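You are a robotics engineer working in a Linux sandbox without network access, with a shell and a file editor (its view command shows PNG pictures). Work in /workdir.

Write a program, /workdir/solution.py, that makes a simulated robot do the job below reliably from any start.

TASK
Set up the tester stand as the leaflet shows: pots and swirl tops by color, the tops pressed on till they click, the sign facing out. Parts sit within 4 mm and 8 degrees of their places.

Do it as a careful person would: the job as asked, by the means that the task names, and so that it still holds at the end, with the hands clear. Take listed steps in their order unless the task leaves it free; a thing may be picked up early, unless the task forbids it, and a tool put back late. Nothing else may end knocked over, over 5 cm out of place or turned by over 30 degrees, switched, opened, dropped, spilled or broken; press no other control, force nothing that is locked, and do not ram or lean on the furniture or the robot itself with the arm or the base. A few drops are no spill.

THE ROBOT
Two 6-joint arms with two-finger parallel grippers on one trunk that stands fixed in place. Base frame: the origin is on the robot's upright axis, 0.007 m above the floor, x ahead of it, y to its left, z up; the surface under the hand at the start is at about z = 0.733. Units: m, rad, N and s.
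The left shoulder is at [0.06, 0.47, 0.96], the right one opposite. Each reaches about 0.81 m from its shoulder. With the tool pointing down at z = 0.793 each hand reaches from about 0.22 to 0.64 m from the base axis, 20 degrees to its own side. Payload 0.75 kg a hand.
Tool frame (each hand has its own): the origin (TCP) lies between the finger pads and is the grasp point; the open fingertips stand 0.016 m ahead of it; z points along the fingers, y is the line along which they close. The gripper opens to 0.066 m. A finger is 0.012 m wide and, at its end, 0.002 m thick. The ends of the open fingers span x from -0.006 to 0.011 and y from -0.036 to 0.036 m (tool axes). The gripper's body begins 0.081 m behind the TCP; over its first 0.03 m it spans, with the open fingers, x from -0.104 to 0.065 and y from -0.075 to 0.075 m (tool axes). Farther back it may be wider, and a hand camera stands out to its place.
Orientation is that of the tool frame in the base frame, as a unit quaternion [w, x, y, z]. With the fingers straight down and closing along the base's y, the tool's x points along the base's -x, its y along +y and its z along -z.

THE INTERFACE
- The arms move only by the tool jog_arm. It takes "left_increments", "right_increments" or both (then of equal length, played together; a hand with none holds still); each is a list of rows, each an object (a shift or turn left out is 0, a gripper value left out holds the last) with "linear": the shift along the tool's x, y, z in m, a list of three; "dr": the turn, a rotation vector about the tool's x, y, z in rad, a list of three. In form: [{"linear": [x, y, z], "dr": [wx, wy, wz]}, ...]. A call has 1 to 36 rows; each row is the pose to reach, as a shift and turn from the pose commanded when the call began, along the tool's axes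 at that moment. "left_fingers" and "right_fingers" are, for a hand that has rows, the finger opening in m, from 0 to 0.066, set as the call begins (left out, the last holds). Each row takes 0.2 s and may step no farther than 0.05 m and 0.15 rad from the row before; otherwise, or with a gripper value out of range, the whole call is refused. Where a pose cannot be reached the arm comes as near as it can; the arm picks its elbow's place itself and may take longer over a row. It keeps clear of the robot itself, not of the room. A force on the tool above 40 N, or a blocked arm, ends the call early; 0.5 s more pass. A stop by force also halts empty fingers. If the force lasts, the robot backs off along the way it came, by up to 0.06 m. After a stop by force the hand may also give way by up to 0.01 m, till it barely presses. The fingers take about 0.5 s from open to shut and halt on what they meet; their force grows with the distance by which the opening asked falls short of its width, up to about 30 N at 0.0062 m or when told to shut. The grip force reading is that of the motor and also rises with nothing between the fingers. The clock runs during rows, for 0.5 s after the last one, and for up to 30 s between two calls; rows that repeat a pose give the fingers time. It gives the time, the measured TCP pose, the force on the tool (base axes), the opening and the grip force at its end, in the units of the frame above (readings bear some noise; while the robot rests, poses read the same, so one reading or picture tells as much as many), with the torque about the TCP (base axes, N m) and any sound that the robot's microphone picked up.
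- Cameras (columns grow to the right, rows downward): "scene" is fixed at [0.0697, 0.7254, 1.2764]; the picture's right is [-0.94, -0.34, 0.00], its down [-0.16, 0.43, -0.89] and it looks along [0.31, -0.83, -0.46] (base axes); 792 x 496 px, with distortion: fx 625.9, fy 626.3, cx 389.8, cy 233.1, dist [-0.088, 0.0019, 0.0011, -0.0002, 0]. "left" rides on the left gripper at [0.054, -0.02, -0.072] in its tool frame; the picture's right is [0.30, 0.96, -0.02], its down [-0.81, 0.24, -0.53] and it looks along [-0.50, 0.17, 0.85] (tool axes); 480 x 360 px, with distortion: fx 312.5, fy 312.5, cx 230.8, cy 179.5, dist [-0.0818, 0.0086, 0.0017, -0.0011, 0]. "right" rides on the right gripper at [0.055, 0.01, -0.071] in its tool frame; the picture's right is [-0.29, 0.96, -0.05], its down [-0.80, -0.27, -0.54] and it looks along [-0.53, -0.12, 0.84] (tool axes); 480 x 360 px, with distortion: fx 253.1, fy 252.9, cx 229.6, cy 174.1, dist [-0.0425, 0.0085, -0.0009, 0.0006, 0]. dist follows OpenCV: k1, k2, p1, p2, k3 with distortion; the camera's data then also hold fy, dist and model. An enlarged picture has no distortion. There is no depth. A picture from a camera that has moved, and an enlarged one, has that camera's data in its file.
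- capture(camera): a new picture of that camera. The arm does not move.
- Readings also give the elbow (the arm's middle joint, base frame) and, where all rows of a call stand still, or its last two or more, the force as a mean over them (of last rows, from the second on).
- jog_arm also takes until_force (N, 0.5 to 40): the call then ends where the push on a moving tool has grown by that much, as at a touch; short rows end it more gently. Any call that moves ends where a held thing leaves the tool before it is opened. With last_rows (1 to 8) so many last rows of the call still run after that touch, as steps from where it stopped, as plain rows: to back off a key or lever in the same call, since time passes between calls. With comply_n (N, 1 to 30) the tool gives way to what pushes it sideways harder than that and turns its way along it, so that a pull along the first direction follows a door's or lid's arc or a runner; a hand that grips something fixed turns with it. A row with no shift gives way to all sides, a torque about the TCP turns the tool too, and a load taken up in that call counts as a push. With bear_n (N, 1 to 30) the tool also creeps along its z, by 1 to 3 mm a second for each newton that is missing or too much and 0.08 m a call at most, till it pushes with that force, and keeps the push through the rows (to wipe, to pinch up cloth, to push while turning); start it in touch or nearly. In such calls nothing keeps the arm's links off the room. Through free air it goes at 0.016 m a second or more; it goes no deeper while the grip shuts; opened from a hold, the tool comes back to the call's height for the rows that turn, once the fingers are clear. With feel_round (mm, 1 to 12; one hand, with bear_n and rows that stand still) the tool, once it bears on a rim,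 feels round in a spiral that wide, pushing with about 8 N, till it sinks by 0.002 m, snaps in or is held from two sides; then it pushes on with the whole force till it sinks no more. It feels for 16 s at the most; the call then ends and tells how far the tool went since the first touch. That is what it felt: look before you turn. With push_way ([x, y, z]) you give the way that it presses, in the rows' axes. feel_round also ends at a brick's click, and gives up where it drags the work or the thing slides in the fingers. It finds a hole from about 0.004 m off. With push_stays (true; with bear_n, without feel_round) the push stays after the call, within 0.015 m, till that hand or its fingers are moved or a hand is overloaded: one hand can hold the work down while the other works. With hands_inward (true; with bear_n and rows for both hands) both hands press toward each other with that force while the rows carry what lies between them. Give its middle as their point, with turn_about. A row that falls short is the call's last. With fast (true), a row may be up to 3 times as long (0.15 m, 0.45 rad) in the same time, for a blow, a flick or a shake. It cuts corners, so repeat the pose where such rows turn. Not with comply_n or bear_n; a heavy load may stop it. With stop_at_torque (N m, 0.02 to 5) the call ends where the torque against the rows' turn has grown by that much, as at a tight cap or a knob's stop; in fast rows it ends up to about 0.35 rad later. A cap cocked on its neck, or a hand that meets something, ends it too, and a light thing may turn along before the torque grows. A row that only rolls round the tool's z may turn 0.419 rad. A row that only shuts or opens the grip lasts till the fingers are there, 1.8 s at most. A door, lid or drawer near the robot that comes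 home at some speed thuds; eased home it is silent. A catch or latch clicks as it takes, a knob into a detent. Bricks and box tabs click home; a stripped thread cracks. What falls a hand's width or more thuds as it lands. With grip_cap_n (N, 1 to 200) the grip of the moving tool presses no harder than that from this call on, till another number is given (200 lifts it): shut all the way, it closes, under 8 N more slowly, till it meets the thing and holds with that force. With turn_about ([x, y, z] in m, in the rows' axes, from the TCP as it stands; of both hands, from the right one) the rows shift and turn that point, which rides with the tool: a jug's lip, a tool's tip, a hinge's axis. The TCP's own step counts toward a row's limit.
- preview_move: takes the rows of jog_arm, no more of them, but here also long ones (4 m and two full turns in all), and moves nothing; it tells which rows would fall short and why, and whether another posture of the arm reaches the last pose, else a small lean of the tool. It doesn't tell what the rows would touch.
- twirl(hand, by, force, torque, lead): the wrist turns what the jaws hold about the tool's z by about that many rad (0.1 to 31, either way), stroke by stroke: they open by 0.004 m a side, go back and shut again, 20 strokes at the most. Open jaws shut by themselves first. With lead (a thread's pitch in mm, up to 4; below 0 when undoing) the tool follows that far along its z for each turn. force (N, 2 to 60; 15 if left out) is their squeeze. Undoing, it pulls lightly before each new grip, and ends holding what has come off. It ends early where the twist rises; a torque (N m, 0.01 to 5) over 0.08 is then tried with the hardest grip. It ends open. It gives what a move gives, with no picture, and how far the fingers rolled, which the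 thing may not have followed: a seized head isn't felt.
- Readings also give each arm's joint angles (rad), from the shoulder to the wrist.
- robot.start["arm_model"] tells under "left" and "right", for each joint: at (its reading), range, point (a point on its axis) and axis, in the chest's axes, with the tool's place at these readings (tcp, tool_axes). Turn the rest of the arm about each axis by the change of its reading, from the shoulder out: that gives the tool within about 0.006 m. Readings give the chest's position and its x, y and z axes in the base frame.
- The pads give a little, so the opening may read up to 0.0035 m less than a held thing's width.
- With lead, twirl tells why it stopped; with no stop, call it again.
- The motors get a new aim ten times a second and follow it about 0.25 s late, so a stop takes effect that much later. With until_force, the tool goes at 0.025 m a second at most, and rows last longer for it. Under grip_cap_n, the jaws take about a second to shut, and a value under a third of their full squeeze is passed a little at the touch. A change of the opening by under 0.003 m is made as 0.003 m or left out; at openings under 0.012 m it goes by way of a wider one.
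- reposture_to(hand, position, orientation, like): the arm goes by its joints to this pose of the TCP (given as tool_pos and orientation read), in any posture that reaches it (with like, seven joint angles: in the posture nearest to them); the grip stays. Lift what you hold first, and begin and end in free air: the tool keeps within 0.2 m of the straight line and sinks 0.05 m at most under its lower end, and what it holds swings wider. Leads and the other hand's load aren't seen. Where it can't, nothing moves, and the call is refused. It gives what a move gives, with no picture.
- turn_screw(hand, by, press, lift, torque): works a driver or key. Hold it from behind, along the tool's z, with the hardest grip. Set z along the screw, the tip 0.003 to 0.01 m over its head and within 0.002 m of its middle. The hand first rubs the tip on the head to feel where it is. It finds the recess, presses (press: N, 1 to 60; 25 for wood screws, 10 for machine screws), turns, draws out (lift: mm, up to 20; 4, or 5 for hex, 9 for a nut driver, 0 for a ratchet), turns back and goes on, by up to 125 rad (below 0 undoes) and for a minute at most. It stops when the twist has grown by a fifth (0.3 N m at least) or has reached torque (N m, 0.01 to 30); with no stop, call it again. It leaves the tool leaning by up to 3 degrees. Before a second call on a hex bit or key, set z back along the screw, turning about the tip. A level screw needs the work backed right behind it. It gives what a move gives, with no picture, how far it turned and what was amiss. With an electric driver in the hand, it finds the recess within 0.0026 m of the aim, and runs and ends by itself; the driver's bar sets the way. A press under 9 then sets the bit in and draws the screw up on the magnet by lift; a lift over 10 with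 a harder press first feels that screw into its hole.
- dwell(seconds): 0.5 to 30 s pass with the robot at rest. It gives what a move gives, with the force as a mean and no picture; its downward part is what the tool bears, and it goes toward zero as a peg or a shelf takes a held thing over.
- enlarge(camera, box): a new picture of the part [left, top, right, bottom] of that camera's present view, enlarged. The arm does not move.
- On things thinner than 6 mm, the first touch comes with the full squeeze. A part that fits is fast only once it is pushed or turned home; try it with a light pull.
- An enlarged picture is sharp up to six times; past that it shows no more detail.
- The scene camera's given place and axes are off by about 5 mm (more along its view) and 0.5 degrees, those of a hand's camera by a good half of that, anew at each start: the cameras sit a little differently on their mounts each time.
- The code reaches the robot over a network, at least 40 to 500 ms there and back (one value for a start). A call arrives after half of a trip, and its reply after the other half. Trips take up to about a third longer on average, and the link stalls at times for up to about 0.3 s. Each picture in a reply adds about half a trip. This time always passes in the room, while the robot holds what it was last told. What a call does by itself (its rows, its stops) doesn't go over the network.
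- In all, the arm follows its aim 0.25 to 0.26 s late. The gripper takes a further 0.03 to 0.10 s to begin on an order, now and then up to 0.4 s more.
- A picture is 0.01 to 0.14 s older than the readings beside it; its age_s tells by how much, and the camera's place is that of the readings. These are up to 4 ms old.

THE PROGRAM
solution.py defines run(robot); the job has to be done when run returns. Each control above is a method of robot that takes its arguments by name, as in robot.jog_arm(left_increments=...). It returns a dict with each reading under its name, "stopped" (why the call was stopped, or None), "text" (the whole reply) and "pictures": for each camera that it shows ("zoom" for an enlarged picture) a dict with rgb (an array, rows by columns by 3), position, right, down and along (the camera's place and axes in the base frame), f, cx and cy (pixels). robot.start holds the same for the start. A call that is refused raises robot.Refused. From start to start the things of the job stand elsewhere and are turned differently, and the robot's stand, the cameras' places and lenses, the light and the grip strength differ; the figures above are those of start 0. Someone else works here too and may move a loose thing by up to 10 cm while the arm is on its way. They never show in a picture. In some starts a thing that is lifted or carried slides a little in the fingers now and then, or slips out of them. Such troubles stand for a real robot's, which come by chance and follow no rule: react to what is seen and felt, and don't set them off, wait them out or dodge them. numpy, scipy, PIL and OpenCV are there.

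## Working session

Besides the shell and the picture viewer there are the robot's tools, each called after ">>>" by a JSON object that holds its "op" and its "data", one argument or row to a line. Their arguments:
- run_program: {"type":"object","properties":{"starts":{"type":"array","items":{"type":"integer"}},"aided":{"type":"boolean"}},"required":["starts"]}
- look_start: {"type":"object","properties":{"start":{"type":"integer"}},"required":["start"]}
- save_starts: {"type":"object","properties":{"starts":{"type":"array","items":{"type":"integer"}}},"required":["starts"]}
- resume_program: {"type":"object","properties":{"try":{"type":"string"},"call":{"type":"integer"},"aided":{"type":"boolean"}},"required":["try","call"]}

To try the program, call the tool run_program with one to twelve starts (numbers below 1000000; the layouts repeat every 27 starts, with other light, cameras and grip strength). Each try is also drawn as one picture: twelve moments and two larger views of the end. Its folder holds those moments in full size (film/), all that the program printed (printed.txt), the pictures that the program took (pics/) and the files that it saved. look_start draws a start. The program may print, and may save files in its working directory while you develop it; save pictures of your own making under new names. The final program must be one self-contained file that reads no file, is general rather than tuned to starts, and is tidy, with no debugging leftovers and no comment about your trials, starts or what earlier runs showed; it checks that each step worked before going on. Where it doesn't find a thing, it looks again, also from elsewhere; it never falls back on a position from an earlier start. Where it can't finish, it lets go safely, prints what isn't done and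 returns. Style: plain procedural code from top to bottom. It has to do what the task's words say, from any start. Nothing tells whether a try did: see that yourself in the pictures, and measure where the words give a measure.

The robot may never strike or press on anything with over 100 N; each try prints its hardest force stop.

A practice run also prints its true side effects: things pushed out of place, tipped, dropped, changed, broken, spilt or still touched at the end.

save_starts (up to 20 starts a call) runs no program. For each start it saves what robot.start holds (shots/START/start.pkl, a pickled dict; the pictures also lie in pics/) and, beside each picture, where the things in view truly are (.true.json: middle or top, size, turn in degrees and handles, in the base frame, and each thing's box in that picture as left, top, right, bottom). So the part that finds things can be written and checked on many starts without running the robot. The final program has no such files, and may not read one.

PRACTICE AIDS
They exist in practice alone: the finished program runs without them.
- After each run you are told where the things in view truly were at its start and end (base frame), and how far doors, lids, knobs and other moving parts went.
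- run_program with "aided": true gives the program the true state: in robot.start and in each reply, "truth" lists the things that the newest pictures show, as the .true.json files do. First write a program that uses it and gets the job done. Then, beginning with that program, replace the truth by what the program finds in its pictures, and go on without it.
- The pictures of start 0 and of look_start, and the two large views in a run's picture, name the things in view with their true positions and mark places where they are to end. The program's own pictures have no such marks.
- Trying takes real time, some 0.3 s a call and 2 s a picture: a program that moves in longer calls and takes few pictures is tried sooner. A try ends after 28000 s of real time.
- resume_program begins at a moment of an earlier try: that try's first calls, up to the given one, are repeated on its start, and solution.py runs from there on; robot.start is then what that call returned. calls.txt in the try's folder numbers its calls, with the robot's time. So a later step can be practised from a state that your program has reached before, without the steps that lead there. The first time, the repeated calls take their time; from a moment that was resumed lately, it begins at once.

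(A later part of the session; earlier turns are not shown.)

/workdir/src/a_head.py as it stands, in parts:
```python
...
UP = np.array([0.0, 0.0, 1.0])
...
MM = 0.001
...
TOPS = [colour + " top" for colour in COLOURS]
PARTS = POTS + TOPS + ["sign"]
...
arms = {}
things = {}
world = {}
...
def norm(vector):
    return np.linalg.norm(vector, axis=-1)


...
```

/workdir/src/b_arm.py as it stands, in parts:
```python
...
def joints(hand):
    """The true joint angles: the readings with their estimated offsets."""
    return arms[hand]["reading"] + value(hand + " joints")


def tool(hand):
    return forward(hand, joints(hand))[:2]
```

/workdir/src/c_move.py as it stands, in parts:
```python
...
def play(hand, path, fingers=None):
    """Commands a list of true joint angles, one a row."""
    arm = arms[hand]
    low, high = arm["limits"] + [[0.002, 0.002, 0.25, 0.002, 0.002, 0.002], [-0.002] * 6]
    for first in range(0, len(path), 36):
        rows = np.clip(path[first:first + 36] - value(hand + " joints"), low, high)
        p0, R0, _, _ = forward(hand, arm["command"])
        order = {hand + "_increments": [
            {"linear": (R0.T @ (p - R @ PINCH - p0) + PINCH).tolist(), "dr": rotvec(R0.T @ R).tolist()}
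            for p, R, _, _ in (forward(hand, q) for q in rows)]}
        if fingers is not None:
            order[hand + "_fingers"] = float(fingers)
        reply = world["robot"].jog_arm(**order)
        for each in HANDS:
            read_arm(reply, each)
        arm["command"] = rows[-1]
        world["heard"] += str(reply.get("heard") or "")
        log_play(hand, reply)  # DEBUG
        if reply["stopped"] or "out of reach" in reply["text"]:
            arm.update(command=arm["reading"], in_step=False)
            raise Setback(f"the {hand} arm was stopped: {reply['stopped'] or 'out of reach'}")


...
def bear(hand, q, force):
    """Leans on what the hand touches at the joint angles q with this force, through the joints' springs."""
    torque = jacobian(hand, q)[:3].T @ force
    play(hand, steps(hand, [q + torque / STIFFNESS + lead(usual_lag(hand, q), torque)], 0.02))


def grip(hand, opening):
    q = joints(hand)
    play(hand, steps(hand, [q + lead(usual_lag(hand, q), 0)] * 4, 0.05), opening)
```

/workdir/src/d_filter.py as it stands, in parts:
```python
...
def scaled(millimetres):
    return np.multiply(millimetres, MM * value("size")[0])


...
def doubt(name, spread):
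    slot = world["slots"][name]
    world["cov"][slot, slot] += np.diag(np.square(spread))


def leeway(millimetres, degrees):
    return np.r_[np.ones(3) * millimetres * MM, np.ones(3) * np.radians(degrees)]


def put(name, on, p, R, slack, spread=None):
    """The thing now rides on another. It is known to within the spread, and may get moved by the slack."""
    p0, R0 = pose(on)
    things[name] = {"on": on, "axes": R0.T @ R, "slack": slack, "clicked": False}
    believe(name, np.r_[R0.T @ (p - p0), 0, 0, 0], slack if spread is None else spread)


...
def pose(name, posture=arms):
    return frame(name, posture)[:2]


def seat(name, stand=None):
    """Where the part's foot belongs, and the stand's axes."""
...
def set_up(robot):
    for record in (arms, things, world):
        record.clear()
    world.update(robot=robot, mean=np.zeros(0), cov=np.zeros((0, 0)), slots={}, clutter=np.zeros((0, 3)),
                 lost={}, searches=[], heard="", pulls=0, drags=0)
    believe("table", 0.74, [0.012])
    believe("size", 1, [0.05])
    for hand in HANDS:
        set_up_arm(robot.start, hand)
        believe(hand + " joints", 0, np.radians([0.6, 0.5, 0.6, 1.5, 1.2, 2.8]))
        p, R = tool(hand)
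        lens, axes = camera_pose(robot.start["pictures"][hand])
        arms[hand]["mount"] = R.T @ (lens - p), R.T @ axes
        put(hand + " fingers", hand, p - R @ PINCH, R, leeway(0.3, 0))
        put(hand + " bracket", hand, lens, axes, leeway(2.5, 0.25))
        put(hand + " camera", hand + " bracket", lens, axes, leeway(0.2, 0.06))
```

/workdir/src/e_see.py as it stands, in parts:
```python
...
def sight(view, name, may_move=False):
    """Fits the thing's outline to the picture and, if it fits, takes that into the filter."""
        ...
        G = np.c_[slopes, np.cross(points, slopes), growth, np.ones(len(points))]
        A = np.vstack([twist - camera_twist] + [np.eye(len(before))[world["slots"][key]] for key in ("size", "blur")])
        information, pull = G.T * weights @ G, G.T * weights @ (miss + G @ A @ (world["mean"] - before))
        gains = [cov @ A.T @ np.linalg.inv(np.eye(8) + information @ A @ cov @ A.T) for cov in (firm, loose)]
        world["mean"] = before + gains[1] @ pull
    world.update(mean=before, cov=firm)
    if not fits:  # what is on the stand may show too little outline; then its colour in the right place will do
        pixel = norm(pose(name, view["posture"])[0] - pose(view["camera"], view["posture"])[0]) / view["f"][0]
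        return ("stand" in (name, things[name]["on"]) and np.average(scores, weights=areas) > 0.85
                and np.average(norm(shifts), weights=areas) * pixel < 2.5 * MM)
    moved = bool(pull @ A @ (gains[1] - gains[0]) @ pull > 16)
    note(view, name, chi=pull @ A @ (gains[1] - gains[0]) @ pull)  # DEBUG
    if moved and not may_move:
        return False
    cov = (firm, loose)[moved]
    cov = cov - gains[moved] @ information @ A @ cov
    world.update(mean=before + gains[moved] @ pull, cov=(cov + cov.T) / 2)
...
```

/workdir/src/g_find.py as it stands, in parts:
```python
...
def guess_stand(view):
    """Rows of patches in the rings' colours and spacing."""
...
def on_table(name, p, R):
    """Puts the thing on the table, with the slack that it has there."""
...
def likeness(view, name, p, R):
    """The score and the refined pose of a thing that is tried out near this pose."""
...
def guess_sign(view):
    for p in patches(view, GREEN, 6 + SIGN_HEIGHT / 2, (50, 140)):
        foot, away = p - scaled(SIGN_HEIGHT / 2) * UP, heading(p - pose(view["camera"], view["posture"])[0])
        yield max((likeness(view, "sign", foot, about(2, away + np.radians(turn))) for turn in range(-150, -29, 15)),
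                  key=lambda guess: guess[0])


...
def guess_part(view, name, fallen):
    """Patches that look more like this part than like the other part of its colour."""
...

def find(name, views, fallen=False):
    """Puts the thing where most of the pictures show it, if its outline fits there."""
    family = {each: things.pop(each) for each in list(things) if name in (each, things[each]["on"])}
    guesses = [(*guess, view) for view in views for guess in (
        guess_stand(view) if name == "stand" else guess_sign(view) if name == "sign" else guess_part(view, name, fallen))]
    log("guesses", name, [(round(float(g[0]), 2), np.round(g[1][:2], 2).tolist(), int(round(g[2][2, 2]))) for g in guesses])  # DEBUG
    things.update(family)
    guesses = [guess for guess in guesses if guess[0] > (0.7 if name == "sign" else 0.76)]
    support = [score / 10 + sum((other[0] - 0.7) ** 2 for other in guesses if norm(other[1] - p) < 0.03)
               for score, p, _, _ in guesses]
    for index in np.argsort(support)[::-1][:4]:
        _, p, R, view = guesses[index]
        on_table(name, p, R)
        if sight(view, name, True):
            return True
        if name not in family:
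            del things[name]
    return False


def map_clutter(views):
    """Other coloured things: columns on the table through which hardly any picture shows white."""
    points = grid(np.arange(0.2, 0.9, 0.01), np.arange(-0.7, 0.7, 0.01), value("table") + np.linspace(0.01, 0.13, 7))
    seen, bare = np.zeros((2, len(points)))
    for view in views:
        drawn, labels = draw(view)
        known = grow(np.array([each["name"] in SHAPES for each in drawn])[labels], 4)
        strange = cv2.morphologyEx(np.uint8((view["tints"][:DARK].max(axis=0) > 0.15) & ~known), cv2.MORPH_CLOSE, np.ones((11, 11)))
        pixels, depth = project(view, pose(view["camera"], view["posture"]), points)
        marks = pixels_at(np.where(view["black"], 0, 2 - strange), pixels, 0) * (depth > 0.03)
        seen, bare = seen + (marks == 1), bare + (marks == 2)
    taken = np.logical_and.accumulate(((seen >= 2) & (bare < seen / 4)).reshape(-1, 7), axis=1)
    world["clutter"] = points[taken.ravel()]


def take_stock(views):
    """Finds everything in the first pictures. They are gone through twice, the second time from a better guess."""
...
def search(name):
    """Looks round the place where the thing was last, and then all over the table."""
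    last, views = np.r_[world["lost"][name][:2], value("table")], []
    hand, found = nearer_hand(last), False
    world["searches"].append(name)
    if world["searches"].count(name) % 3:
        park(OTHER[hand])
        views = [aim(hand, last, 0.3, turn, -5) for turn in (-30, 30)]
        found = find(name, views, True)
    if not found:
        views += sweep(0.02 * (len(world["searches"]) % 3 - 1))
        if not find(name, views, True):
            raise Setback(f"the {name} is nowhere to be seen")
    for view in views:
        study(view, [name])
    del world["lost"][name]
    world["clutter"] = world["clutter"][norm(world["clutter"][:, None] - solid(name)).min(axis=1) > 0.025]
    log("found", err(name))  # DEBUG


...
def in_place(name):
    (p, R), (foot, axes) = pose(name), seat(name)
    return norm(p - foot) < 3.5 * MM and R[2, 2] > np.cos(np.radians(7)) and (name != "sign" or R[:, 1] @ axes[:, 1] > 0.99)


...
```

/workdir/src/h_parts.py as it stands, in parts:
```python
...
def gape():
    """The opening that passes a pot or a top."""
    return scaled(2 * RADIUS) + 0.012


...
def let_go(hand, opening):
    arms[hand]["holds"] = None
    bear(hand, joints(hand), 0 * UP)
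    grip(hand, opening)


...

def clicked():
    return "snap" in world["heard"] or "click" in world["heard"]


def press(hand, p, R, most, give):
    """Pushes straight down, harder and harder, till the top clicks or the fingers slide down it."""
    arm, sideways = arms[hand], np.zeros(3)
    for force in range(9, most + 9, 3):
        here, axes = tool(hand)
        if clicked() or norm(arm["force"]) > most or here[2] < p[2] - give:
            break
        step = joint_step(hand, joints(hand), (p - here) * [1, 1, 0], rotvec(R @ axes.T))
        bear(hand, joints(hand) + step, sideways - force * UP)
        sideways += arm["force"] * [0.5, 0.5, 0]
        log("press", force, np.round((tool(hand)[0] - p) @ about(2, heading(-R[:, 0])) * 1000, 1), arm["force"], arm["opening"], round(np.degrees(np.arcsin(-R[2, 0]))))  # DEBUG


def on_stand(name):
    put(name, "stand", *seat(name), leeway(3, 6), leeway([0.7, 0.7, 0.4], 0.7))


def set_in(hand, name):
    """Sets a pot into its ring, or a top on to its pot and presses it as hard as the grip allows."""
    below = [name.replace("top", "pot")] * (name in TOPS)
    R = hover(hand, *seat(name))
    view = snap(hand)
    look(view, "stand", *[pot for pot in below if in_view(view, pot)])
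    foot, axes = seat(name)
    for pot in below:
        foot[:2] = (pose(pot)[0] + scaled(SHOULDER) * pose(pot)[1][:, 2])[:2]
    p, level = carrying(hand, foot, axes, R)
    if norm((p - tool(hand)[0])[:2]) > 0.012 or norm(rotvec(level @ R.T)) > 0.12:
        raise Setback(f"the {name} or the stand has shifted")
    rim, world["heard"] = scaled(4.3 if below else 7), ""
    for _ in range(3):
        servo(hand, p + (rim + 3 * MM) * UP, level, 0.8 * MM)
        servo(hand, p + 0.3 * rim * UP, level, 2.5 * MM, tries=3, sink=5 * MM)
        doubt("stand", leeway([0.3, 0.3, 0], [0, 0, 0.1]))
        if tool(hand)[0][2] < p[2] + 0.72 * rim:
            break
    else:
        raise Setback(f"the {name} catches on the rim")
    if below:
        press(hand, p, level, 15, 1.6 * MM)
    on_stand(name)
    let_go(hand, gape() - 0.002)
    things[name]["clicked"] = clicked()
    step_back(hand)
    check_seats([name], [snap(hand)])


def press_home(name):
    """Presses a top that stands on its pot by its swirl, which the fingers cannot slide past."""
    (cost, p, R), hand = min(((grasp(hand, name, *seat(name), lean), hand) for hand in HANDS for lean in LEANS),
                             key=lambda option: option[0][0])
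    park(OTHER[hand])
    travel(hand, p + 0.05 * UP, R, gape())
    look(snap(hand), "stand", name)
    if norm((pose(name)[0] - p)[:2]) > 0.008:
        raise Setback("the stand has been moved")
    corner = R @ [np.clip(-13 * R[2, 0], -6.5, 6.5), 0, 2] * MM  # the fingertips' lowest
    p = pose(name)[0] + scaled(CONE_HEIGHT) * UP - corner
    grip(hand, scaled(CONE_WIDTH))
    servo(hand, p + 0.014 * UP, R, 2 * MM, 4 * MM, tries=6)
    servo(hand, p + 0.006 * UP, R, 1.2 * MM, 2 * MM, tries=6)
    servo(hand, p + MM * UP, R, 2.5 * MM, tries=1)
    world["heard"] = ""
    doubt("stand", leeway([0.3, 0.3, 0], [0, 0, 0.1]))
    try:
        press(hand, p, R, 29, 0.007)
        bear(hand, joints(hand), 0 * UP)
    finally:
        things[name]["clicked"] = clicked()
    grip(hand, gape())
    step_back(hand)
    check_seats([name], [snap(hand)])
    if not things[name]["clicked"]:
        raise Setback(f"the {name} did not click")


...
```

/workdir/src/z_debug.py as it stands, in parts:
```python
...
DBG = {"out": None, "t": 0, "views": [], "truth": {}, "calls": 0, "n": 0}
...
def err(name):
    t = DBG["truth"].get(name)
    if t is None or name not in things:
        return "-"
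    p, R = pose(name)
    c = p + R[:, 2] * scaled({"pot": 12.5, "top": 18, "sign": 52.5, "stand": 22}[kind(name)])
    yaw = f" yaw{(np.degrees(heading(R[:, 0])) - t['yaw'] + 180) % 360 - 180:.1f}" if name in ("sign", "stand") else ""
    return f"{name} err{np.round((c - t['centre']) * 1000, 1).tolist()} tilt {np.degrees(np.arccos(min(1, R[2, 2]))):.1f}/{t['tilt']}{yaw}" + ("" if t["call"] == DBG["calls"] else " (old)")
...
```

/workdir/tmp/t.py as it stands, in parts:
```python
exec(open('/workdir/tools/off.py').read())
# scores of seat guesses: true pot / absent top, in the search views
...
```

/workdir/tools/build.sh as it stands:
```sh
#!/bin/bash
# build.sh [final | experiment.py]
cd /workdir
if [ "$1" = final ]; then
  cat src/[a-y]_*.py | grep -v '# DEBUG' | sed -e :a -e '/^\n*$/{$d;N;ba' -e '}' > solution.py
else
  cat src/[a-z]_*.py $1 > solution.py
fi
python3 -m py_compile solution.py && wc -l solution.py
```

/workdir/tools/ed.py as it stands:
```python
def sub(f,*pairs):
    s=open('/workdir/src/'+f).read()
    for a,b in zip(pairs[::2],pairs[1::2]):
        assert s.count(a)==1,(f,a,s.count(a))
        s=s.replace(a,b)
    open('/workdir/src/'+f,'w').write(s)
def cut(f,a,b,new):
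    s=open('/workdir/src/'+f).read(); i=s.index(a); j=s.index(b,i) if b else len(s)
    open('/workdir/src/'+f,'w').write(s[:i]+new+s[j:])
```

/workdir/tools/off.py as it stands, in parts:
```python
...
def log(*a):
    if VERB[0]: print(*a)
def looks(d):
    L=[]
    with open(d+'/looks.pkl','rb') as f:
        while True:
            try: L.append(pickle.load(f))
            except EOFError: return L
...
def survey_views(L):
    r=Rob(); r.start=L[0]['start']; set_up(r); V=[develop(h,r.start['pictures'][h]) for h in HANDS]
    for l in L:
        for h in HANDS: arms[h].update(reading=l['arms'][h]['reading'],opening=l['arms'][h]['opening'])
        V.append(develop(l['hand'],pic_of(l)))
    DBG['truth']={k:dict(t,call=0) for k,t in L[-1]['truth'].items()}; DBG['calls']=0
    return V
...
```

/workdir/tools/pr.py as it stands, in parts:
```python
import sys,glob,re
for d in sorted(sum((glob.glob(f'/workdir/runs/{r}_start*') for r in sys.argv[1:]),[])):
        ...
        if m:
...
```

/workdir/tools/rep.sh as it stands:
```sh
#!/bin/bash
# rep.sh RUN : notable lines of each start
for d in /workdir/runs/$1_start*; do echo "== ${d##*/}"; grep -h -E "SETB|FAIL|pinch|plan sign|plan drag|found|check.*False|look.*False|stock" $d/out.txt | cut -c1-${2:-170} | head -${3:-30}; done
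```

```bash
cd /workdir && cat > tmp/e1.py <<'E'
exec(open('/workdir/tools/ed.py').read())
cut('g_find.py','def find(name, views, fallen=False):','def map_clutter','''def guesses(view, name, astray):
    """Poses at which the picture may show the thing. A part that has gone astray may have fallen over or into its seat."""
    if name == "stand":
        return list(guess_stand(view))
    found = list(guess_sign(view) if name == "sign" else guess_part(view, name, astray))
    return found + [likeness(view, name, *seat(name))] if astray else found


def support(views, name, p, R):
    """How well all the pictures that cover the place bear a guess out; a few count for less than many."""
    scores = [likeness(view, name, p, R)[0] for view in views]
    return (0.7 + sum(scores)) / (1 + np.count_nonzero(scores)) + 0.08 * (name == "sign")


def find(name, views, astray=False, least=0.76):
    """Puts the thing where the pictures agree best that it is, if its outline fits there."""
    family = {each: things.pop(each) for each in list(things) if name in (each, things[each]["on"])}
    ranked = sorted(((score if name == "stand" else support(views, name, p, R), p, R, view) for view in views
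                     for score, p, R in guesses(view, name, astray) if score > 0.7), key=lambda guess: -guess[0])
    log("guesses", name, [(round(float(g[0]), 2), np.round(g[1][:2], 2).tolist(), int(round(g[2][2, 2]))) for g in ranked[:6]])  # DEBUG
    things.update(family)
    for _, p, R, view in [guess for guess in ranked if guess[0] > least][:5]:
        on_table(name, p, R)
        if sight(view, name, True):
            return True
        if name not in family:
            del things[name]
    return False


''')
sub('g_find.py','found = find(name, views, True)\n','found = find(name, views, True, 0.81)\n',
'''    del world["lost"][name]
    world["clutter"]''','''    del world["lost"][name]
    if name != "stand" and in_place(name):
        on_stand(name)
    world["clutter"]''')
sub('c_move.py','''        world["heard"] += str(reply.get("heard") or "")
''','''        if any(sound in str(reply.get("heard")) for sound in ("snap", "click")) and "stand" in things:
            world["clicked"].update(name for name in TOPS if norm(seat(name)[0] - tool(hand)[0]) < 0.04)
''')
sub('d_filter.py',', "slack": slack, "clicked": False}',', "slack": slack}','heard=""','clicked=set()')
sub('h_parts.py','''def clicked():
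    return "snap" in world["heard"] or "click" in world["heard"]


def press(hand, p, R, most, give):''','def press(hand, name, p, R, most, give):',
'if clicked() or norm','if name in world["clicked"] or norm',
'rim, world["heard"] = scaled(4.3 if below else 7), ""','rim = scaled(4.3 if below else 7)',
'''    if below:
        press(hand, p, level, 15, 1.6 * MM)
    on_stand(name)
    let_go(hand, gape() - 0.002)
    things[name]["clicked"] = clicked()
''','''    on_stand(name)
    arms[hand]["holds"] = None
    if below:
        press(hand, name, p, level, 15, 1.6 * MM)
    let_go(hand, gape() - 0.002)
''',
'''    world["heard"] = ""
    doubt("stand", leeway([0.3, 0.3, 0], [0, 0, 0.1]))
    try:
        press(hand, p, R, 29, 0.007)
        bear(hand, joints(hand), 0 * UP)
    finally:
        things[name]["clicked"] = clicked()
    grip(hand, gape())
''','''    doubt("stand", leeway([0.3, 0.3, 0], [0, 0, 0.1]))
    press(hand, name, p, R, 29, 0.007)
    let_go(hand, gape())
''','if not things[name]["clicked"]:','if name not in world["clicked"]:')
sub('k_run.py','things[name]["clicked"]','name in world["clicked"]')
sub('e_see.py','weights=areas) > 0.85','weights=areas) > 0.86')
E
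python3 tmp/e1.py
cat > tmp/cone.py <<'E'
_press=press
def press(hand,name,p,R,most,give):
    if most>20: _press(hand,name,p,R,most,give)
E
cat > tmp/t1.py <<'E'
exec(open('/workdir/tools/off.py').read())
for d in sys.argv[1:]:
    L=looks('runs/'+d.replace('_','_start'))[:12]
    t0=time.time()
    V=survey_views(L); take_stock(V)
    E=[norm(pose(n)[0][:2]-DBG['truth'][n]['centre'][:2])*1000 for n in PARTS if n in things and n in DBG['truth']]
    print('==',d,list(world['lost']),np.round(E,1),err('stand'),f"{time.time()-t0:.0f}s",flush=True)
E
(timeout 560 python3 tmp/t1.py 025_27 025_30 025_31 025_33 025_34 022_1 022_2 > tmp/o1.txt &  timeout 560 python3 tmp/t1.py 025_36 025_37 025_38 025_39 025_40 022_5 022_8 > tmp/o2.txt; wait); cat tmp/o1.txt tmp/o2.txt
```

```text
== 025_27 [] [2.4 1.6 1.5 1.6 2.3 3.  3.5 3.6 3.8 2.1 3.4] stand err[-1.5, -1.5, -1.4] tilt 0.0/0 yaw-0.2 25s
== 025_30 [] [3.1 1.9 1.6 3.2 3.3 2.9 2.3 1.2 1.5 3.1 4.6] stand err[0.1, 2.0, -1.0] tilt 0.0/0 yaw0.2 21s
== 025_31 [] [ 9.2  6.   8.7  6.3 10.8 10.2  8.5  7.4 11.4  6.  12.1] stand err[5.1, 6.1, -0.9] tilt 0.0/0 yaw1.0 25s
== 025_33 [] [1.4 1.2 1.3 1.1 0.6 1.6 0.7 0.6 1.1 1.4 1.2] stand err[-1.0, -0.2, -1.5] tilt 0.0/0 yaw-0.0 17s
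== 025_34 [] [2.2 1.9 2.9 1.8 1.3 1.5 1.  1.4 1.6 2.  2.6] stand err[2.1, -0.3, -0.5] tilt 0.0/0 yaw0.2 24s
== 022_1 [] [5.5 3.6 4.3 5.7 4.  5.5 6.  4.3 5.3 5.8 5.7] stand err[-2.5, 4.8, -2.0] tilt 0.0/0 yaw0.1 20s
== 022_2 [] [5.  3.9 4.3 3.5 2.1 3.8 2.5 3.6 2.8 4.7 4.2] stand err[1.8, -2.8, 0.2] tilt 0.0/0 yaw-0.5 24s
== 025_36 [] [2.2 2.1 1.9 1.3 2.6 2.5 1.2 1.4 1.7 2.5 3.5] stand err[1.6, 0.4, -0.6] tilt 0.0/0 yaw0.2 24s
== 025_37 [] [3.5 5.  8.6 8.2 8.6 4.6 4.3 9.4 9.8 5.7 6. ] stand err[3.3, -3.8, 0.5] tilt 0.0/0 yaw-0.4 23s
== 025_38 [] [ 5.6  6.9 10.9 10.  10.9  6.9  6.  10.3  7.1 11.4  6.1] stand err[-7.9, 3.5, -2.9] tilt 0.0/0 yaw0.8 21s
== 025_39 [] [1.6 2.6 2.  2.2 2.  1.4 1.4 2.4 1.9 1.8 1.6] stand err[-2.3, -0.3, -1.9] tilt 0.0/0 yaw0.2 22s
== 025_40 [] [1.8 2.9 2.7 1.9 1.7 1.2 1.3 1.4 2.1 1.7 3.1] stand err[0.3, -1.0, -0.4] tilt 0.0/0 yaw-0.6 23s
== 022_5 [] [1.4 2.4 2.8 2.8 2.2 2.5 1.4 1.3 2.1 2.7 2.5] stand err[1.0, -1.4, 0.0] tilt 0.0/0 yaw0.0 26s
== 022_8 [] [4.2 3.5 3.5 3.  2.9 2.9 3.  2.6 2.5 2.9 2. ] stand err[-2.6, 1.2, -1.4] tilt 0.0/0 yaw0.0 21s
```

```bash
cd /workdir && tools/build.sh
```

```text
1700 solution.py
```

>>> {"op": "run_program", "data": {
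  "starts": [30,31,34,39,28,29,32,35],
  "aided": true
}}

```text
start 30: the program ran to its end; ended at 596 s after 371 calls; force stops 0; side effects: none; picture: runs/026_start30/film.png
truly, at the start (base frame, m): tester stand middle [0.491, -0.059, 0.758], turned 17.0 degrees; red tester pot middle [0.386, -0.334, 0.748], turned -13.0 degrees; orange tester pot middle [0.504, 0.1, 0.748], turned 171.0 degrees; yellow tester pot middle [0.357, -0.219, 0.748], turned -86.0 degrees; green tester pot middle [0.583, -0.302, 0.748], turned -104.0 degrees; blue tester pot middle [0.56, 0.27, 0.748], turned -27.0 degrees; tester sign middle [0.706, -0.296, 0.797], turned -92.0 degrees; red swirl top middle [0.587, 0.159, 0.753], turned 90.0 degrees; orange swirl top middle [0.552, -0.201, 0.753], turned 93.0 degrees; yellow swirl top middle [0.338, 0.133, 0.753], turned -95.0 degrees; green swirl top middle [0.419, 0.211, 0.753], turned 2.0 degrees; blue swirl top middle [0.647, -0.241, 0.753], turned 152.0 degrees; shelf divider middle [0.503, -0.5, 0.764], turned -88.0 degrees
truly, at the end (base frame, m): tester stand middle [0.491, -0.059, 0.758], turned 17.0 degrees; red tester pot middle [0.375, -0.103, 0.775], turned 13.0 degrees; orange tester pot middle [0.434, -0.085, 0.775], turned 139.0 degrees; green tester pot middle [0.552, -0.049, 0.775], turned -84.0 degrees; blue tester pot middle [0.611, -0.031, 0.775], turned -70.0 degrees; tester sign middle [0.478, -0.014, 0.818], turned 17.0 degrees; red swirl top middle [0.375, -0.103, 0.803], turned 74.0 degrees; orange swirl top middle [0.434, -0.085, 0.803], turned 109.0 degrees; yellow swirl top middle [0.493, -0.068, 0.803], turned -117.0 degrees; green swirl top middle [0.552, -0.049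, 0.803], turned -24.0 degrees; blue swirl top middle [0.611, -0.031, 0.803], turned 158.0 degrees; shelf divider middle [0.503, -0.5, 0.764], turned -88.0 degrees; shelf divider middle [0.506, -0.552, 0.764], turned -88.0 degrees; shelf divider middle [0.508, -0.594, 0.764], turned -88.0 degrees; glue stick pack middle [0.609, -0.485, 0.778], turned -85.0 degrees; crayon box middle [0.67, -0.43, 0.782], turned -139.0 degrees
The tester stand is set up.

start 31: the program ran to its end; ended at 676 s after 434 calls; force stops 0; side effects: none; picture: runs/026_start31/film.png
truly, at the start (base frame, m): tester stand middle [0.533, -0.005, 0.77], turned -84.0 degrees; red tester pot middle [0.382, -0.276, 0.761], turned 53.0 degrees; orange tester pot middle [0.491, 0.231, 0.761], turned -104.0 degrees; yellow tester pot middle [0.371, -0.165, 0.761], turned 83.0 degrees; green tester pot middle [0.424, 0.113, 0.761], turned -129.0 degrees; blue tester pot middle [0.521, -0.295, 0.761], turned -90.0 degrees; tester sign middle [0.681, -0.236, 0.805], turned -72.0 degrees; red swirl top middle [0.497, -0.213, 0.766], turned -59.0 degrees; orange swirl top middle [0.629, 0.166, 0.766], turned 66.0 degrees; yellow swirl top middle [0.616, 0.27, 0.766], turned 101.0 degrees; green swirl top middle [0.565, -0.35, 0.766], turned 20.0 degrees; blue swirl top middle [0.413, 0.185, 0.766], turned -73.0 degrees; shelf divider middle [0.445, -0.457, 0.779], turned -91.0 degrees; glue stick pack middle [0.546, -0.43, 0.793], turned -78.0 degrees; shelf divider middle [0.444, -0.499, 0.779], turned -91.0 degrees; shelf divider middle [0.443, -0.541, 0.779], turned -91.0 degrees
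truly, at the end (base frame, m): tester stand middle [0.533, -0.006, 0.77], turned -84.0 degrees; red tester pot middle [0.513, 0.105, 0.786], turned 96.0 degrees; orange tester pot middle [0.519, 0.049, 0.786], turned -89.0 degrees; yellow tester pot middle [0.525, -0.006, 0.786], turned 168.0 degrees; green tester pot middle [0.531, -0.063, 0.786], turned -116.0 degrees; blue tester pot middle [0.537, -0.118, 0.786], turned -59.0 degrees; tester sign middle [0.572, -0.001, 0.824], turned -84.0 degrees; red swirl top middle [0.513, 0.105, 0.811], turned -16.0 degrees; orange swirl top middle [0.519, 0.049, 0.811], turned 66.0 degrees; yellow swirl top middle [0.525, -0.006, 0.811], turned 55.0 degrees; green swirl top middle [0.531, -0.063, 0.811], turned 122.0 degrees; blue swirl top middle [0.537, -0.118, 0.811], turned -93.0 degrees; shelf divider middle [0.445, -0.457, 0.779], turned -91.0 degrees; shelf divider middle [0.444, -0.499, 0.779], turned -91.0 degrees; shelf divider middle [0.443, -0.541, 0.779], turned -91.0 degrees; glue stick pack middle [0.546, -0.43, 0.793], turned -78.0 degrees
The tester stand is set up.

start 34: the program ran to its end; ended at 585 s after 390 calls; force stops 0; side effects: none; picture: runs/026_start34/film.png
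truly, at the start (base frame, m): tester stand middle [0.507, -0.071, 0.769], turned 7.0 degrees; red tester pot middle [0.572, 0.084, 0.759], turned -123.0 degrees; orange tester pot middle [0.353, 0.175, 0.759], turned 134.0 degrees; yellow tester pot middle [0.64, 0.326, 0.759], turned 115.0 degrees; green tester pot middle [0.445, -0.293, 0.759], turned 50.0 degrees; blue tester pot middle [0.489, -0.409, 0.759], turned -96.0 degrees; tester sign middle [0.739, -0.336, 0.805], turned -82.0 degrees; red swirl top middle [0.347, 0.062, 0.765], turned 83.0 degrees; orange swirl top middle [0.657, -0.24, 0.765], turned -162.0 degrees; yellow swirl top middle [0.556, -0.211, 0.765], turned 49.0 degrees; green swirl top middle [0.5, -0.279, 0.765], turned 74.0 degrees; blue swirl top middle [0.438, 0.02, 0.765], turned 11.0 degrees; glue stick pack middle [0.623, -0.51, 0.793], turned -83.0 degrees; shelf divider middle [0.55, -0.571, 0.776], turned -82.0 degrees
truly, at the end (base frame, m): tester stand middle [0.507, -0.071, 0.769], turned 7.0 degrees; red tester pot middle [0.394, -0.094, 0.785], turned -145.0 degrees; orange tester pot middle [0.451, -0.086, 0.785], turned 18.0 degrees; yellow tester pot middle [0.508, -0.079, 0.785], turned 48.0 degrees; green tester pot middle [0.566, -0.072, 0.785], turned 19.0 degrees; blue tester pot middle [0.622, -0.065, 0.785], turned -82.0 degrees; tester sign middle [0.501, -0.031, 0.824], turned 7.0 degrees; red swirl top middle [0.394, -0.094, 0.81], turned 71.0 degrees; orange swirl top middle [0.451, -0.086, 0.81], turned -139.0 degrees; yellow swirl top middle [0.508, -0.079, 0.81], turned 64.0 degrees; green swirl top middle [0.566, -0.072, 0.81], turned 56.0 degrees; blue swirl top middle [0.622, -0.065, 0.81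], turned 51.0 degrees; shelf divider middle [0.55, -0.571, 0.776], turned -82.0 degrees; shelf divider middle [0.556, -0.61, 0.776], turned -82.0 degrees; glue stick pack middle [0.623, -0.51, 0.793], turned -83.0 degrees; shelf divider middle [0.567, -0.659, 0.776], turned -83.0 degrees
Setback: the right arm was stopped: stopped in row 5 (right hand): the held thing left the tool; the commanded pose is now the measured one
The tester stand is set up.

start 39: the program ran to its end; ended at 611 s after 413 calls; force stops 0; side effects: none; picture: runs/026_start39/film.png
truly, at the start (base frame, m): tester stand middle [0.447, 0.03, 0.754], turned 35.0 degrees; red tester pot middle [0.575, -0.287, 0.744], turned -172.0 degrees; orange tester pot middle [0.397, 0.205, 0.744], turned 120.0 degrees; yellow tester pot middle [0.497, -0.38, 0.744], turned 44.0 degrees; green tester pot middle [0.648, 0.107, 0.744], turned 16.0 degrees; blue tester pot middle [0.295, -0.2, 0.744], turned -14.0 degrees; tester sign middle [0.73, -0.255, 0.79], turned -75.0 degrees; red swirl top middle [0.501, 0.223, 0.75], turned 108.0 degrees; orange swirl top middle [0.462, -0.327, 0.75], turned 145.0 degrees; yellow swirl top middle [0.239, 0.174, 0.75], turned -140.0 degrees; green swirl top middle [0.313, 0.155, 0.75], turned -23.0 degrees; blue swirl top middle [0.5, -0.233, 0.75], turned -91.0 degrees
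truly, at the end (base frame, m): tester stand middle [0.447, 0.03, 0.754], turned 35.0 degrees; red tester pot middle [0.357, -0.044, 0.77], turned -136.0 degrees; orange tester pot middle [0.404, -0.01, 0.77], turned 149.0 degrees; yellow tester pot middle [0.452, 0.023, 0.77], turned 37.0 degrees; green tester pot middle [0.498, 0.056, 0.77], turned 52.0 degrees; blue tester pot middle [0.547, 0.09, 0.77], turned 1.0 degrees; tester sign middle [0.421, 0.064, 0.81], turned 35.0 degrees; red swirl top middle [0.357, -0.044, 0.796], turned 124.0 degrees; orange swirl top middle [0.404, -0.01, 0.796], turned 178.0 degrees; yellow swirl top middle [0.452, 0.023, 0.796], turned 66.0 degrees; green swirl top middle [0.498, 0.056, 0.796], turned 52.0 degrees; blue swirl top middle [0.547, 0.09, 0.796], turned -45.0 degrees; shelf divider middle [0.568, -0.508, 0.762], turned -75.0 degrees; shelf divider middle [0.572, -0.54, 0.762], turned -74.0 degrees; shelf divider middle [0.597, -0.569, 0.762], turned -66.0 degrees; glue stick pack middle [0.657, -0.447, 0.774], turned -109.0 degrees
The tester stand is set up.

start 28: the program ran to its end; ended at 570 s after 382 calls; force stops 0; side effects: none; picture: runs/026_start28/film.png
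truly, at the start (base frame, m): tester stand middle [0.489, 0.054, 0.763], turned -111.0 degrees; red tester pot middle [0.683, -0.146, 0.753], turned 126.0 degrees; orange tester pot middle [0.396, -0.265, 0.753], turned 113.0 degrees; yellow tester pot middle [0.322, 0.135, 0.753], turned -130.0 degrees; green tester pot middle [0.552, 0.287, 0.753], turned -134.0 degrees; blue tester pot middle [0.427, -0.139, 0.753], turned -77.0 degrees; tester sign middle [0.673, -0.24, 0.799], turned -92.0 degrees; red swirl top middle [0.484, 0.306, 0.759], turned -159.0 degrees; orange swirl top middle [0.625, 0.231, 0.759], turned 147.0 degrees; yellow swirl top middle [0.515, -0.233, 0.759], turned -37.0 degrees; green swirl top middle [0.453, 0.349, 0.759], turned 169.0 degrees; blue swirl top middle [0.617, -0.095, 0.759], turned -102.0 degrees; shelf divider middle [0.445, -0.438, 0.769], turned -92.0 degrees; glue stick pack middle [0.563, -0.393, 0.786], turned -132.0 degrees; shelf divider middle [0.444, -0.476, 0.769], turned -92.0 degrees; shelf divider middle [0.443, -0.514, 0.769], turned -92.0 degrees
truly, at the end (base frame, m): tester stand middle [0.489, 0.054, 0.763], turned -111.0 degrees; red tester pot middle [0.524, 0.164, 0.779], turned -145.0 degrees; orange tester pot middle [0.502, 0.111, 0.779], turned 136.0 degrees; yellow tester pot middle [0.481, 0.057, 0.779], turned -137.0 degrees; green tester pot middle [0.46, 0.004, 0.779], turned -165.0 degrees; blue tester pot middle [0.44, -0.049, 0.779], turned -71.0 degrees; tester sign middle [0.528, 0.038, 0.819], turned -111.0 degrees; red swirl top middle [0.524, 0.164, 0.804], turned 146.0 degrees; orange swirl top middle [0.502, 0.111, 0.804], turned 116.0 degrees; yellow swirl top middle [0.481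, 0.057, 0.804], turned 93.0 degrees; green swirl top middle [0.46, 0.004, 0.804], turned 134.0 degrees; blue swirl top middle [0.44, -0.049, 0.804], turned -103.0 degrees; shelf divider middle [0.445, -0.438, 0.769], turned -92.0 degrees; shelf divider middle [0.444, -0.476, 0.769], turned -92.0 degrees; shelf divider middle [0.443, -0.514, 0.769], turned -92.0 degrees; tape pack middle [0.547, -0.494, 0.78], turned -120.0 degrees
The tester stand is set up.

start 29: the program ran to its end; ended at 657 s after 367 calls; force stops 0; side effects: none; picture: runs/026_start29/film.png
truly, at the start (base frame, m): tester stand middle [0.486, 0.054, 0.77], turned -161.0 degrees; red tester pot middle [0.565, 0.224, 0.761], turned 18.0 degrees; orange tester pot middle [0.644, -0.112, 0.761], turned -151.0 degrees; yellow tester pot middle [0.447, 0.168, 0.761], turned -171.0 degrees; green tester pot middle [0.575, -0.206, 0.761], turned 105.0 degrees; blue tester pot middle [0.352, -0.128, 0.761], turned 74.0 degrees; tester sign middle [0.69, -0.189, 0.807], turned -80.0 degrees; red swirl top middle [0.306, 0.256, 0.766], turned 135.0 degrees; orange swirl top middle [0.415, -0.27, 0.766], turned -89.0 degrees; yellow swirl top middle [0.341, 0.176, 0.766], turned 43.0 degrees; green swirl top middle [0.469, -0.084, 0.766], turned -139.0 degrees; blue swirl top middle [0.384, 0.281, 0.766], turned 28.0 degrees; shelf divider middle [0.51, -0.428, 0.778], turned -80.0 degrees; glue stick pack middle [0.587, -0.387, 0.792], turned -55.0 degrees
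truly, at the end (base frame, m): tester stand middle [0.486, 0.054, 0.77], turned -161.0 degrees; red tester pot middle [0.594, 0.1, 0.787], turned -21.0 degrees; orange tester pot middle [0.539, 0.081, 0.787], turned -120.0 degrees; yellow tester pot middle [0.483, 0.062, 0.787], turned -162.0 degrees; green tester pot middle [0.427, 0.042, 0.787], turned 129.0 degrees; blue tester pot middle [0.372, 0.023, 0.787], turned 83.0 degrees; tester sign middle [0.501, 0.011, 0.828], turned -161.0 degrees; red swirl top middle [0.594, 0.1, 0.813], turned -104.0 degrees; orange swirl top middle [0.539, 0.081, 0.813], turned -69.0 degrees; yellow swirl top middle [0.483, 0.062, 0.813], turned 62.0 degrees; green swirl top middle [0.427, 0.042, 0.813], turned -129.0 degrees; blue swirl top middle [0.372, 0.023, 0.813], turned 34.0 degrees; shelf divider middle [0.51, -0.428, 0.778], turned -80.0 degrees; shelf divider middle [0.525, -0.51, 0.778], turned -80.0 degrees; shelf divider middle [0.55, -0.463, 0.778], turned -79.0 degrees; glue stick pack middle [0.587, -0.387, 0.792], turned -55.0 degrees
The tester stand is set up.

start 32: the program ran to its end; ended at 481 s after 339 calls; force stops 0; side effects: none; picture: runs/026_start32/film.png
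truly, at the start (base frame, m): tester stand middle [0.425, -0.028, 0.752], turned 5.0 degrees; red tester pot middle [0.501, -0.225, 0.743], turned -159.0 degrees; orange tester pot middle [0.421, 0.13, 0.743], turned -48.0 degrees; yellow tester pot middle [0.482, 0.164, 0.743], turned -120.0 degrees; green tester pot middle [0.599, 0.114, 0.743], turned -88.0 degrees; blue tester pot middle [0.334, 0.164, 0.743], turned 67.0 degrees; tester sign middle [0.685, -0.34, 0.787], turned -90.0 degrees; red swirl top middle [0.649, -0.235, 0.748], turned 152.0 degrees; orange swirl top middle [0.409, -0.151, 0.748], turned -126.0 degrees; yellow swirl top middle [0.427, -0.339, 0.748], turned 61.0 degrees; green swirl top middle [0.485, -0.34, 0.748], turned -59.0 degrees; blue swirl top middle [0.446, 0.271, 0.748], turned -58.0 degrees; glue stick pack middle [0.536, -0.47, 0.774], turned -77.0 degrees; shelf divider middle [0.466, -0.545, 0.76], turned -90.0 degrees; shelf divider middle [0.466, -0.584, 0.76], turned -90.0 degrees; shelf divider middle [0.466, -0.624, 0.76], turned -90.0 degrees
truly, at the end (base frame, m): tester stand middle [0.425, -0.028, 0.752], turned 5.0 degrees; red tester pot middle [0.316, -0.046, 0.768], turned -146.0 degrees; orange tester pot middle [0.371, -0.041, 0.768], turned -48.0 degrees; green tester pot middle [0.481, -0.031, 0.768], turned -106.0 degrees; blue tester pot middle [0.536, -0.026, 0.768], turned 27.0 degrees; tester sign middle [0.421, 0.01, 0.806], turned 5.0 degrees; red swirl top middle [0.316, -0.046, 0.793], turned -28.0 degrees; orange swirl top middle [0.371, -0.041, 0.793], turned -130.0 degrees; green swirl top middle [0.481, -0.031, 0.793], turned -31.0 degrees; blue swirl top middle [0.536, -0.026,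 0.793], turned 157.0 degrees; shelf divider middle [0.466, -0.545, 0.76], turned -90.0 degrees; glue stick pack middle [0.536, -0.47, 0.774], turned -77.0 degrees; shelf divider middle [0.466, -0.584, 0.76], turned -90.0 degrees; shelf divider middle [0.466, -0.624, 0.76], turned -90.0 degrees; tape pack middle [0.604, -0.608, 0.769], turned -122.0 degrees; crayon box middle [0.682, -0.476, 0.778], turned -154.0 degrees
The tester stand is set up.

start 35: the program ran to its end; ended at 701 s after 446 calls; force stops 0; side effects: none; picture: runs/026_start35/film.png
truly, at the start (base frame, m): tester stand middle [0.542, 0.015, 0.766], turned -2.0 degrees; red tester pot middle [0.333, 0.352, 0.757], turned -80.0 degrees; orange tester pot middle [0.503, 0.328, 0.757], turned -149.0 degrees; yellow tester pot middle [0.609, 0.33, 0.757], turned 153.0 degrees; green tester pot middle [0.343, -0.073, 0.757], turned -147.0 degrees; blue tester pot middle [0.478, -0.225, 0.757], turned 123.0 degrees; tester sign middle [0.665, -0.245, 0.803], turned -97.0 degrees; red swirl top middle [0.592, -0.192, 0.762], turned 88.0 degrees; orange swirl top middle [0.521, 0.174, 0.762], turned 17.0 degrees; yellow swirl top middle [0.425, -0.115, 0.762], turned -167.0 degrees; green swirl top middle [0.425, -0.182, 0.762], turned 11.0 degrees; blue swirl top middle [0.593, 0.111, 0.762], turned -50.0 degrees; glue stick pack middle [0.516, -0.388, 0.792], turned -89.0 degrees; shelf divider middle [0.42, -0.435, 0.774], turned -97.0 degrees; shelf divider middle [0.431, -0.477, 0.774], turned -98.0 degrees
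truly, at the end (base frame, m): tester stand middle [0.526, -0.023, 0.766], turned -3.0 degrees; red tester pot middle [0.41, -0.025, 0.783], turned 173.0 degrees; orange tester pot middle [0.468, -0.028, 0.783], turned -152.0 degrees; yellow tester pot middle [0.525, -0.031, 0.783], turned 75.0 degrees; green tester pot middle [0.583, -0.033, 0.783], turned 166.0 degrees; blue tester pot middle [0.641, -0.036, 0.783], turned 94.0 degrees; tester sign middle [0.528, 0.021, 0.822], turned -2.0 degrees; red swirl top middle [0.41, -0.025, 0.808], turned 101.0 degrees; orange swirl top middle [0.468, -0.028, 0.808], turned -1.0 degrees; yellow swirl top middle [0.525, -0.031, 0.808], turned 178.0 degrees; green swirl top middle [0.583, -0.033, 0.808], turned -108.0 degrees; blue swirl top middle [0.641, -0.036, 0.808], turned -42.0 degrees; shelf divider middle [0.42, -0.435, 0.774], turned -97.0 degrees; shelf divider middle [0.41, -0.515, 0.774], turned -97.0 degrees; shelf divider middle [0.431, -0.477, 0.774], turned -98.0 degrees; glue stick pack middle [0.516, -0.388, 0.792], turned -89.0 degrees
The tester stand is set up.
```

```bash
cd /workdir; tools/rep.sh 026 150 14; python3 tools/pr.py 026 | cut -c1-220 | awk 'length>110 || /==/'
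```

```text
== 026_start28
[48 #30] stock [0.74] [0.985] stand err[-2.6, 4.4, -1.4] tilt 0.0/0 yaw-0.0 sign err[-0.0, 4.9, -2.2] tilt 0.2/0 yaw0.4 []
[106 #55] servo FAILED 3 [-0.7  0.  -1.9] turn [-0.   0.1  0.1] F [-1.7  1.2  3.8]
[337 #218] servo FAILED 1 [-0.7  0.7 -1.6] turn [-0.1  0.1  0.2] F [ 0.1 -0.9  2.7]
[506 #343] plan sign 6 [('right', 42, 35, 3)] take 4.9 rest 1.0
[537 #364] pinch on sign [True, True] [43.042 -1.43  86.078] 36.0 sign err[-1.4, 2.6, -2.1] tilt 44.4/44 yaw0.4
[542 #365] plan sign 0 [('right', 42, 35, 3)] take 0.0 rest 1.0
== 026_start29
[54 #28] stock [0.747] [1.015] stand err[1.7, -2.8, -0.3] tilt 0.0/0 yaw-0.5 sign err[0.9, -4.0, -1.4] tilt 0.5/0 yaw0.4 []
[110 #46] servo FAILED 3 [-0.5  0.3 -1.7] turn [ 0.  -0.1 -0. ] F [-1.   0.2  2. ]
[581 #328] plan sign 24 [('right', 42, 18, 3)] take 25.7 rest 1.1
[619 #350] pinch on sign [True, True] [42.962 -0.796 91.142] 20.0 sign err[1.6, -2.4, -1.7] tilt 33.1/33 yaw-0.4
[624 #351] plan sign 0 [('right', 42, 18, 3)] take 0.0 rest 1.1
== 026_start30
[48 #28] stock [0.734] [1.061] stand err[-0.3, 2.0, -1.1] tilt 0.0/0 yaw0.2 sign err[1.3, 3.3, -2.6] tilt 1.3/1 yaw1.1 []
[305 #197] servo FAILED 1 [-0.9 -1.6 -2.7] turn [-0.3  0.  -0.3] F [-1.4 -0.3  0.9]
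[477 #312] plan sign 16 [('right', 42, 18, 0), ('left', -42, -50, 0)] take 12.4 rest 11.0
[508 #329] pinch on sign [True, True] [42.189 -0.538 92.122] -16.38211996740349 sign err[0.7, 0.5, -2.1] tilt 32.5/32 yaw0.7
[513 #330] plan sign 0 [('right', 42, 18, 0), ('left', -42, -50, 0)] take 0.0 rest 11.0
[548 #346] pinch on sign [True, True] [-41.996  -0.792  85.682] 48.74784483089826 sign err[1.2, 1.2, -0.7] tilt 54.7/54 yaw0.6
[554 #347] plan sign 0 [('left', -42, -50, 0)] take 0.0 rest 3.7
[576 #362] servo FAILED 7 [-0.6 -0.2 -1.8] turn [-0.1  0.  -0.2] F [-3.3  6.   4.3]
[588 #368] check True sign err[-0.2, 1.6, -1.0] tilt 0.9/1 yaw0.4 True 0.89 off[0.3 0.3 0.1]; blue top err[-0.1, 1.4, -1.5] tilt 0.3/0 True 0.92 off[-
== 026_start31
[50 #30] stock [0.748] [0.965] stand err[5.3, 6.3, -0.9] tilt 0.0/0 yaw1.0 sign err[8.3, 8.6, -1.1] tilt 0.6/0 yaw0.9 []
[251 #160] servo FAILED 3 [-0.4 -0.5  2. ] turn [-0.1 -0.2 -0.1] F [ 4.5 -2.3 -2.5]
[568 #383] plan sign 24 [('right', 0, 18, 0), ('left', -42, -50, 3)] take 22.0 rest 12.5
[600 #399] pinch on sign [True, True] [ 1.309 -1.535 92.681] -16.36035954546893 sign err[6.6, 4.2, -0.9] tilt 32.4/32 yaw0.9
[605 #400] plan sign 0 [('right', 0, 18, 0), ('left', -42, -50, 3)] take 0.0 rest 12.5
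[640 #416] pinch on sign [True, True] [-42.901  -1.448  88.22 ] -48.78375021812433 sign err[4.7, 4.8, -1.6] tilt 54.9/55 yaw0.6
[645 #417] plan sign 0 [('left', -42, -50, 3)] take 0.0 rest 2.5
== 026_start32
[46 #30] stock [0.73] [0.954] stand err[1.9, -2.4, -0.8] tilt 0.0/0 yaw-0.1 sign err[0.8, -3.6, -2.1] tilt 1.4/1 yaw0.3 []
[274 #189] check False blue top err[1.0, -1.4, -0.5] tilt 0.0/0 True 0.88 off[-0.1  0.3 -0. ];
[417 #306] plan sign 16 [('right', 0, -18, 0)] take 10.8 rest 0.7
[448 #322] pinch on sign [True, True] [-0.661 -1.085 93.983] 20.0 sign err[0.6, -1.0, -0.4] tilt 33.6/33 yaw-0.3
[452 #323] plan sign 0 [('right', 0, -18, 0)] take 0.0 rest 0.7
== 026_start34
[48 #28] stock [0.747] [0.989] stand err[2.2, -0.3, -0.5] tilt 0.0/0 yaw0.2 sign err[2.1, -0.8, -1.0] tilt 0.2/0 yaw0.4 []
[255 #159] SETBACK blue top the right arm was stopped: stopped in row 5 (right hand): the held thing left the tool; the commanded pose is now the meas
[271 #167] found blue top err[1.2, 0.2, -0.4] tilt 0.0/0
[302 #191] servo FAILED 12 [ 1.1 -0.6 -0.1] turn [ 0.2 -0.2 -0.1] F [-4.1 -3.   1. ]
[500 #344] plan sign 32 [('right', 0, -18, 0)] take 39.2 rest 1.6
[534 #361] pinch on sign [True, True] [-0.257 -0.703 94.073] 20.0 sign err[0.3, -0.1, -1.3] tilt 33.6/33 yaw0.5
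[539 #362] plan sign 0 [('right', 0, -18, 0)] take 0.0 rest 1.6
[564 #378] servo FAILED 12 [-0.7 -2.   0.9] turn [-0.2 -0.1 -0.2] F [0.7 0.1 1.1]
[579 #387] check True sign err[1.7, 0.3, 0.3] tilt 1.5/2 yaw0.0 True 0.83 off[-0.6 -0.4 -0.2]; blue top err[1.1, -0.5, 0.3] tilt 0.2/0 True 0.96 off[-
== 026_start35
[49 #28] stock [0.743] [0.992] stand err[-3.5, 1.2, -0.8] tilt 0.0/0 yaw-0.0 sign err[-2.7, 1.4, -3.0] tilt 0.3/0 yaw0.2 []
[142 #79] servo FAILED 3 [-0.4  0.7 -1.6] turn [0.1 0.1 0. ] F [ 1.  -0.4  1.1]
[220 #138] plan drag (np.float64(0.7201942996178139), 'left', array([0.05 , 0.043, 0.036]), array([[-0.819,  0.036,  0.573],
[234 #148] servo FAILED 3 [-2.5 -5.9  0.5] turn [-0.5 -0.3 -0.4] F [-7.3 10.   6.4]
[237 #151] servo FAILED 3 [-6.4 -9.   0.5] turn [-0.2  0.2 -0.5] F [2.  6.3 1.4]
[240 #154] servo FAILED 3 [-3.5 -2.4  0.2] turn [ 0.3  0.4 -0.2] F [ 7.2  1.3 -0.3]
[259 #166] found stand err[-3.2, 1.5, -1.0] tilt 0.0/0 yaw0.5
[390 #254] check False blue top err[-3.5, 1.6, -0.2] tilt 0.2/0 True 0.85 off[0.3 0.1 0.3];
[579 #383] plan sign 0 [('right', 42, 35, 0), ('left', -42, -35, 0)] take 2.1 rest 8.3
[611 #399] pinch on sign [True, True] [42.734 -1.074 84.664] -35.0 sign err[-2.2, 0.8, -0.7] tilt 43.9/44 yaw0.3
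[616 #400] plan sign 0 [('right', 42, 35, 0), ('left', -42, -35, 0)] take 0.0 rest 8.3
[651 #416] pinch on sign [True, True] [-42.452  -0.149  87.156] 36.0 sign err[-2.4, 1.6, -1.7] tilt 43.1/43 yaw-0.2
[656 #417] plan sign 0 [('left', -42, -35, 0)] take 0.0 rest 1.3
[691 #441] check True sign err[-3.9, 1.1, -0.4] tilt 0.7/1 yaw-0.4 True 0.86 off[-0.4  0.5 -0. ]; blue top err[-3.5, 1.0, -0.2] tilt 0.3/0 False 0.00 
== 026_start39
[44 #28] stock [0.73] [1.] stand err[-2.3, -0.3, -2.0] tilt 0.0/0 yaw0.2 sign err[-0.7, -0.3, -2.0] tilt 0.7/1 yaw-0.0 []
[401 #277] servo FAILED 1 [-0.3 -1.1 -1.6] turn [-0.2  0.1 -0.1] F [1.1 0.  2.6]
[528 #371] plan sign 36 [('right', 0, -18, 3)] take 50.0 rest 2.6
[565 #393] pinch on sign [True, True] [ 0.627 -1.209 95.025] -20.432583818681096 sign err[-1.2, -0.2, -2.9] tilt 34.2/34 yaw0.0
[570 #394] plan sign 0 [('right', 0, -18, 3)] take 0.0 rest 2.6
[599 #409] check True sign err[-2.0, 0.3, -1.3] tilt 0.5/0 yaw-0.1 True 0.88 off[-0.7  0.2 -0.1]; blue top err[-2.6, 0.0, -1.7] tilt 0.0/0 False 0.00 
== 026_start28
== 026_start29
== 026_start30
== 026_start31
yellow l  28/36 11N:-0.6(-1,0)w17 14N:-1.1(-1,0)w17 15N:-1.5(-0,0)w17 16N:-2.3(-1,-0)w17 SNAP 20N:-2.7(-1,-0)w17
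blue   r  20/20 10N:0.3(-2,-0)w17 14N:-0.6(-2,0)w17 16N:-1.0(-2,0)w18 18N:-1.4(-2,-0)w18 SNAP 21N:-2.4(-2,-0)w18
== 026_start32
== 026_start34
== 026_start35
== 026_start39
yellow l -35/20 10N:-0.4(-3,0)w18 16N:-0.7(-1,-0)w18 17N:-0.8(-2,-0)w18 20N:-2.0(-3,-0)w18 SNAP 21N:-3.3(-4,-0)w19
```

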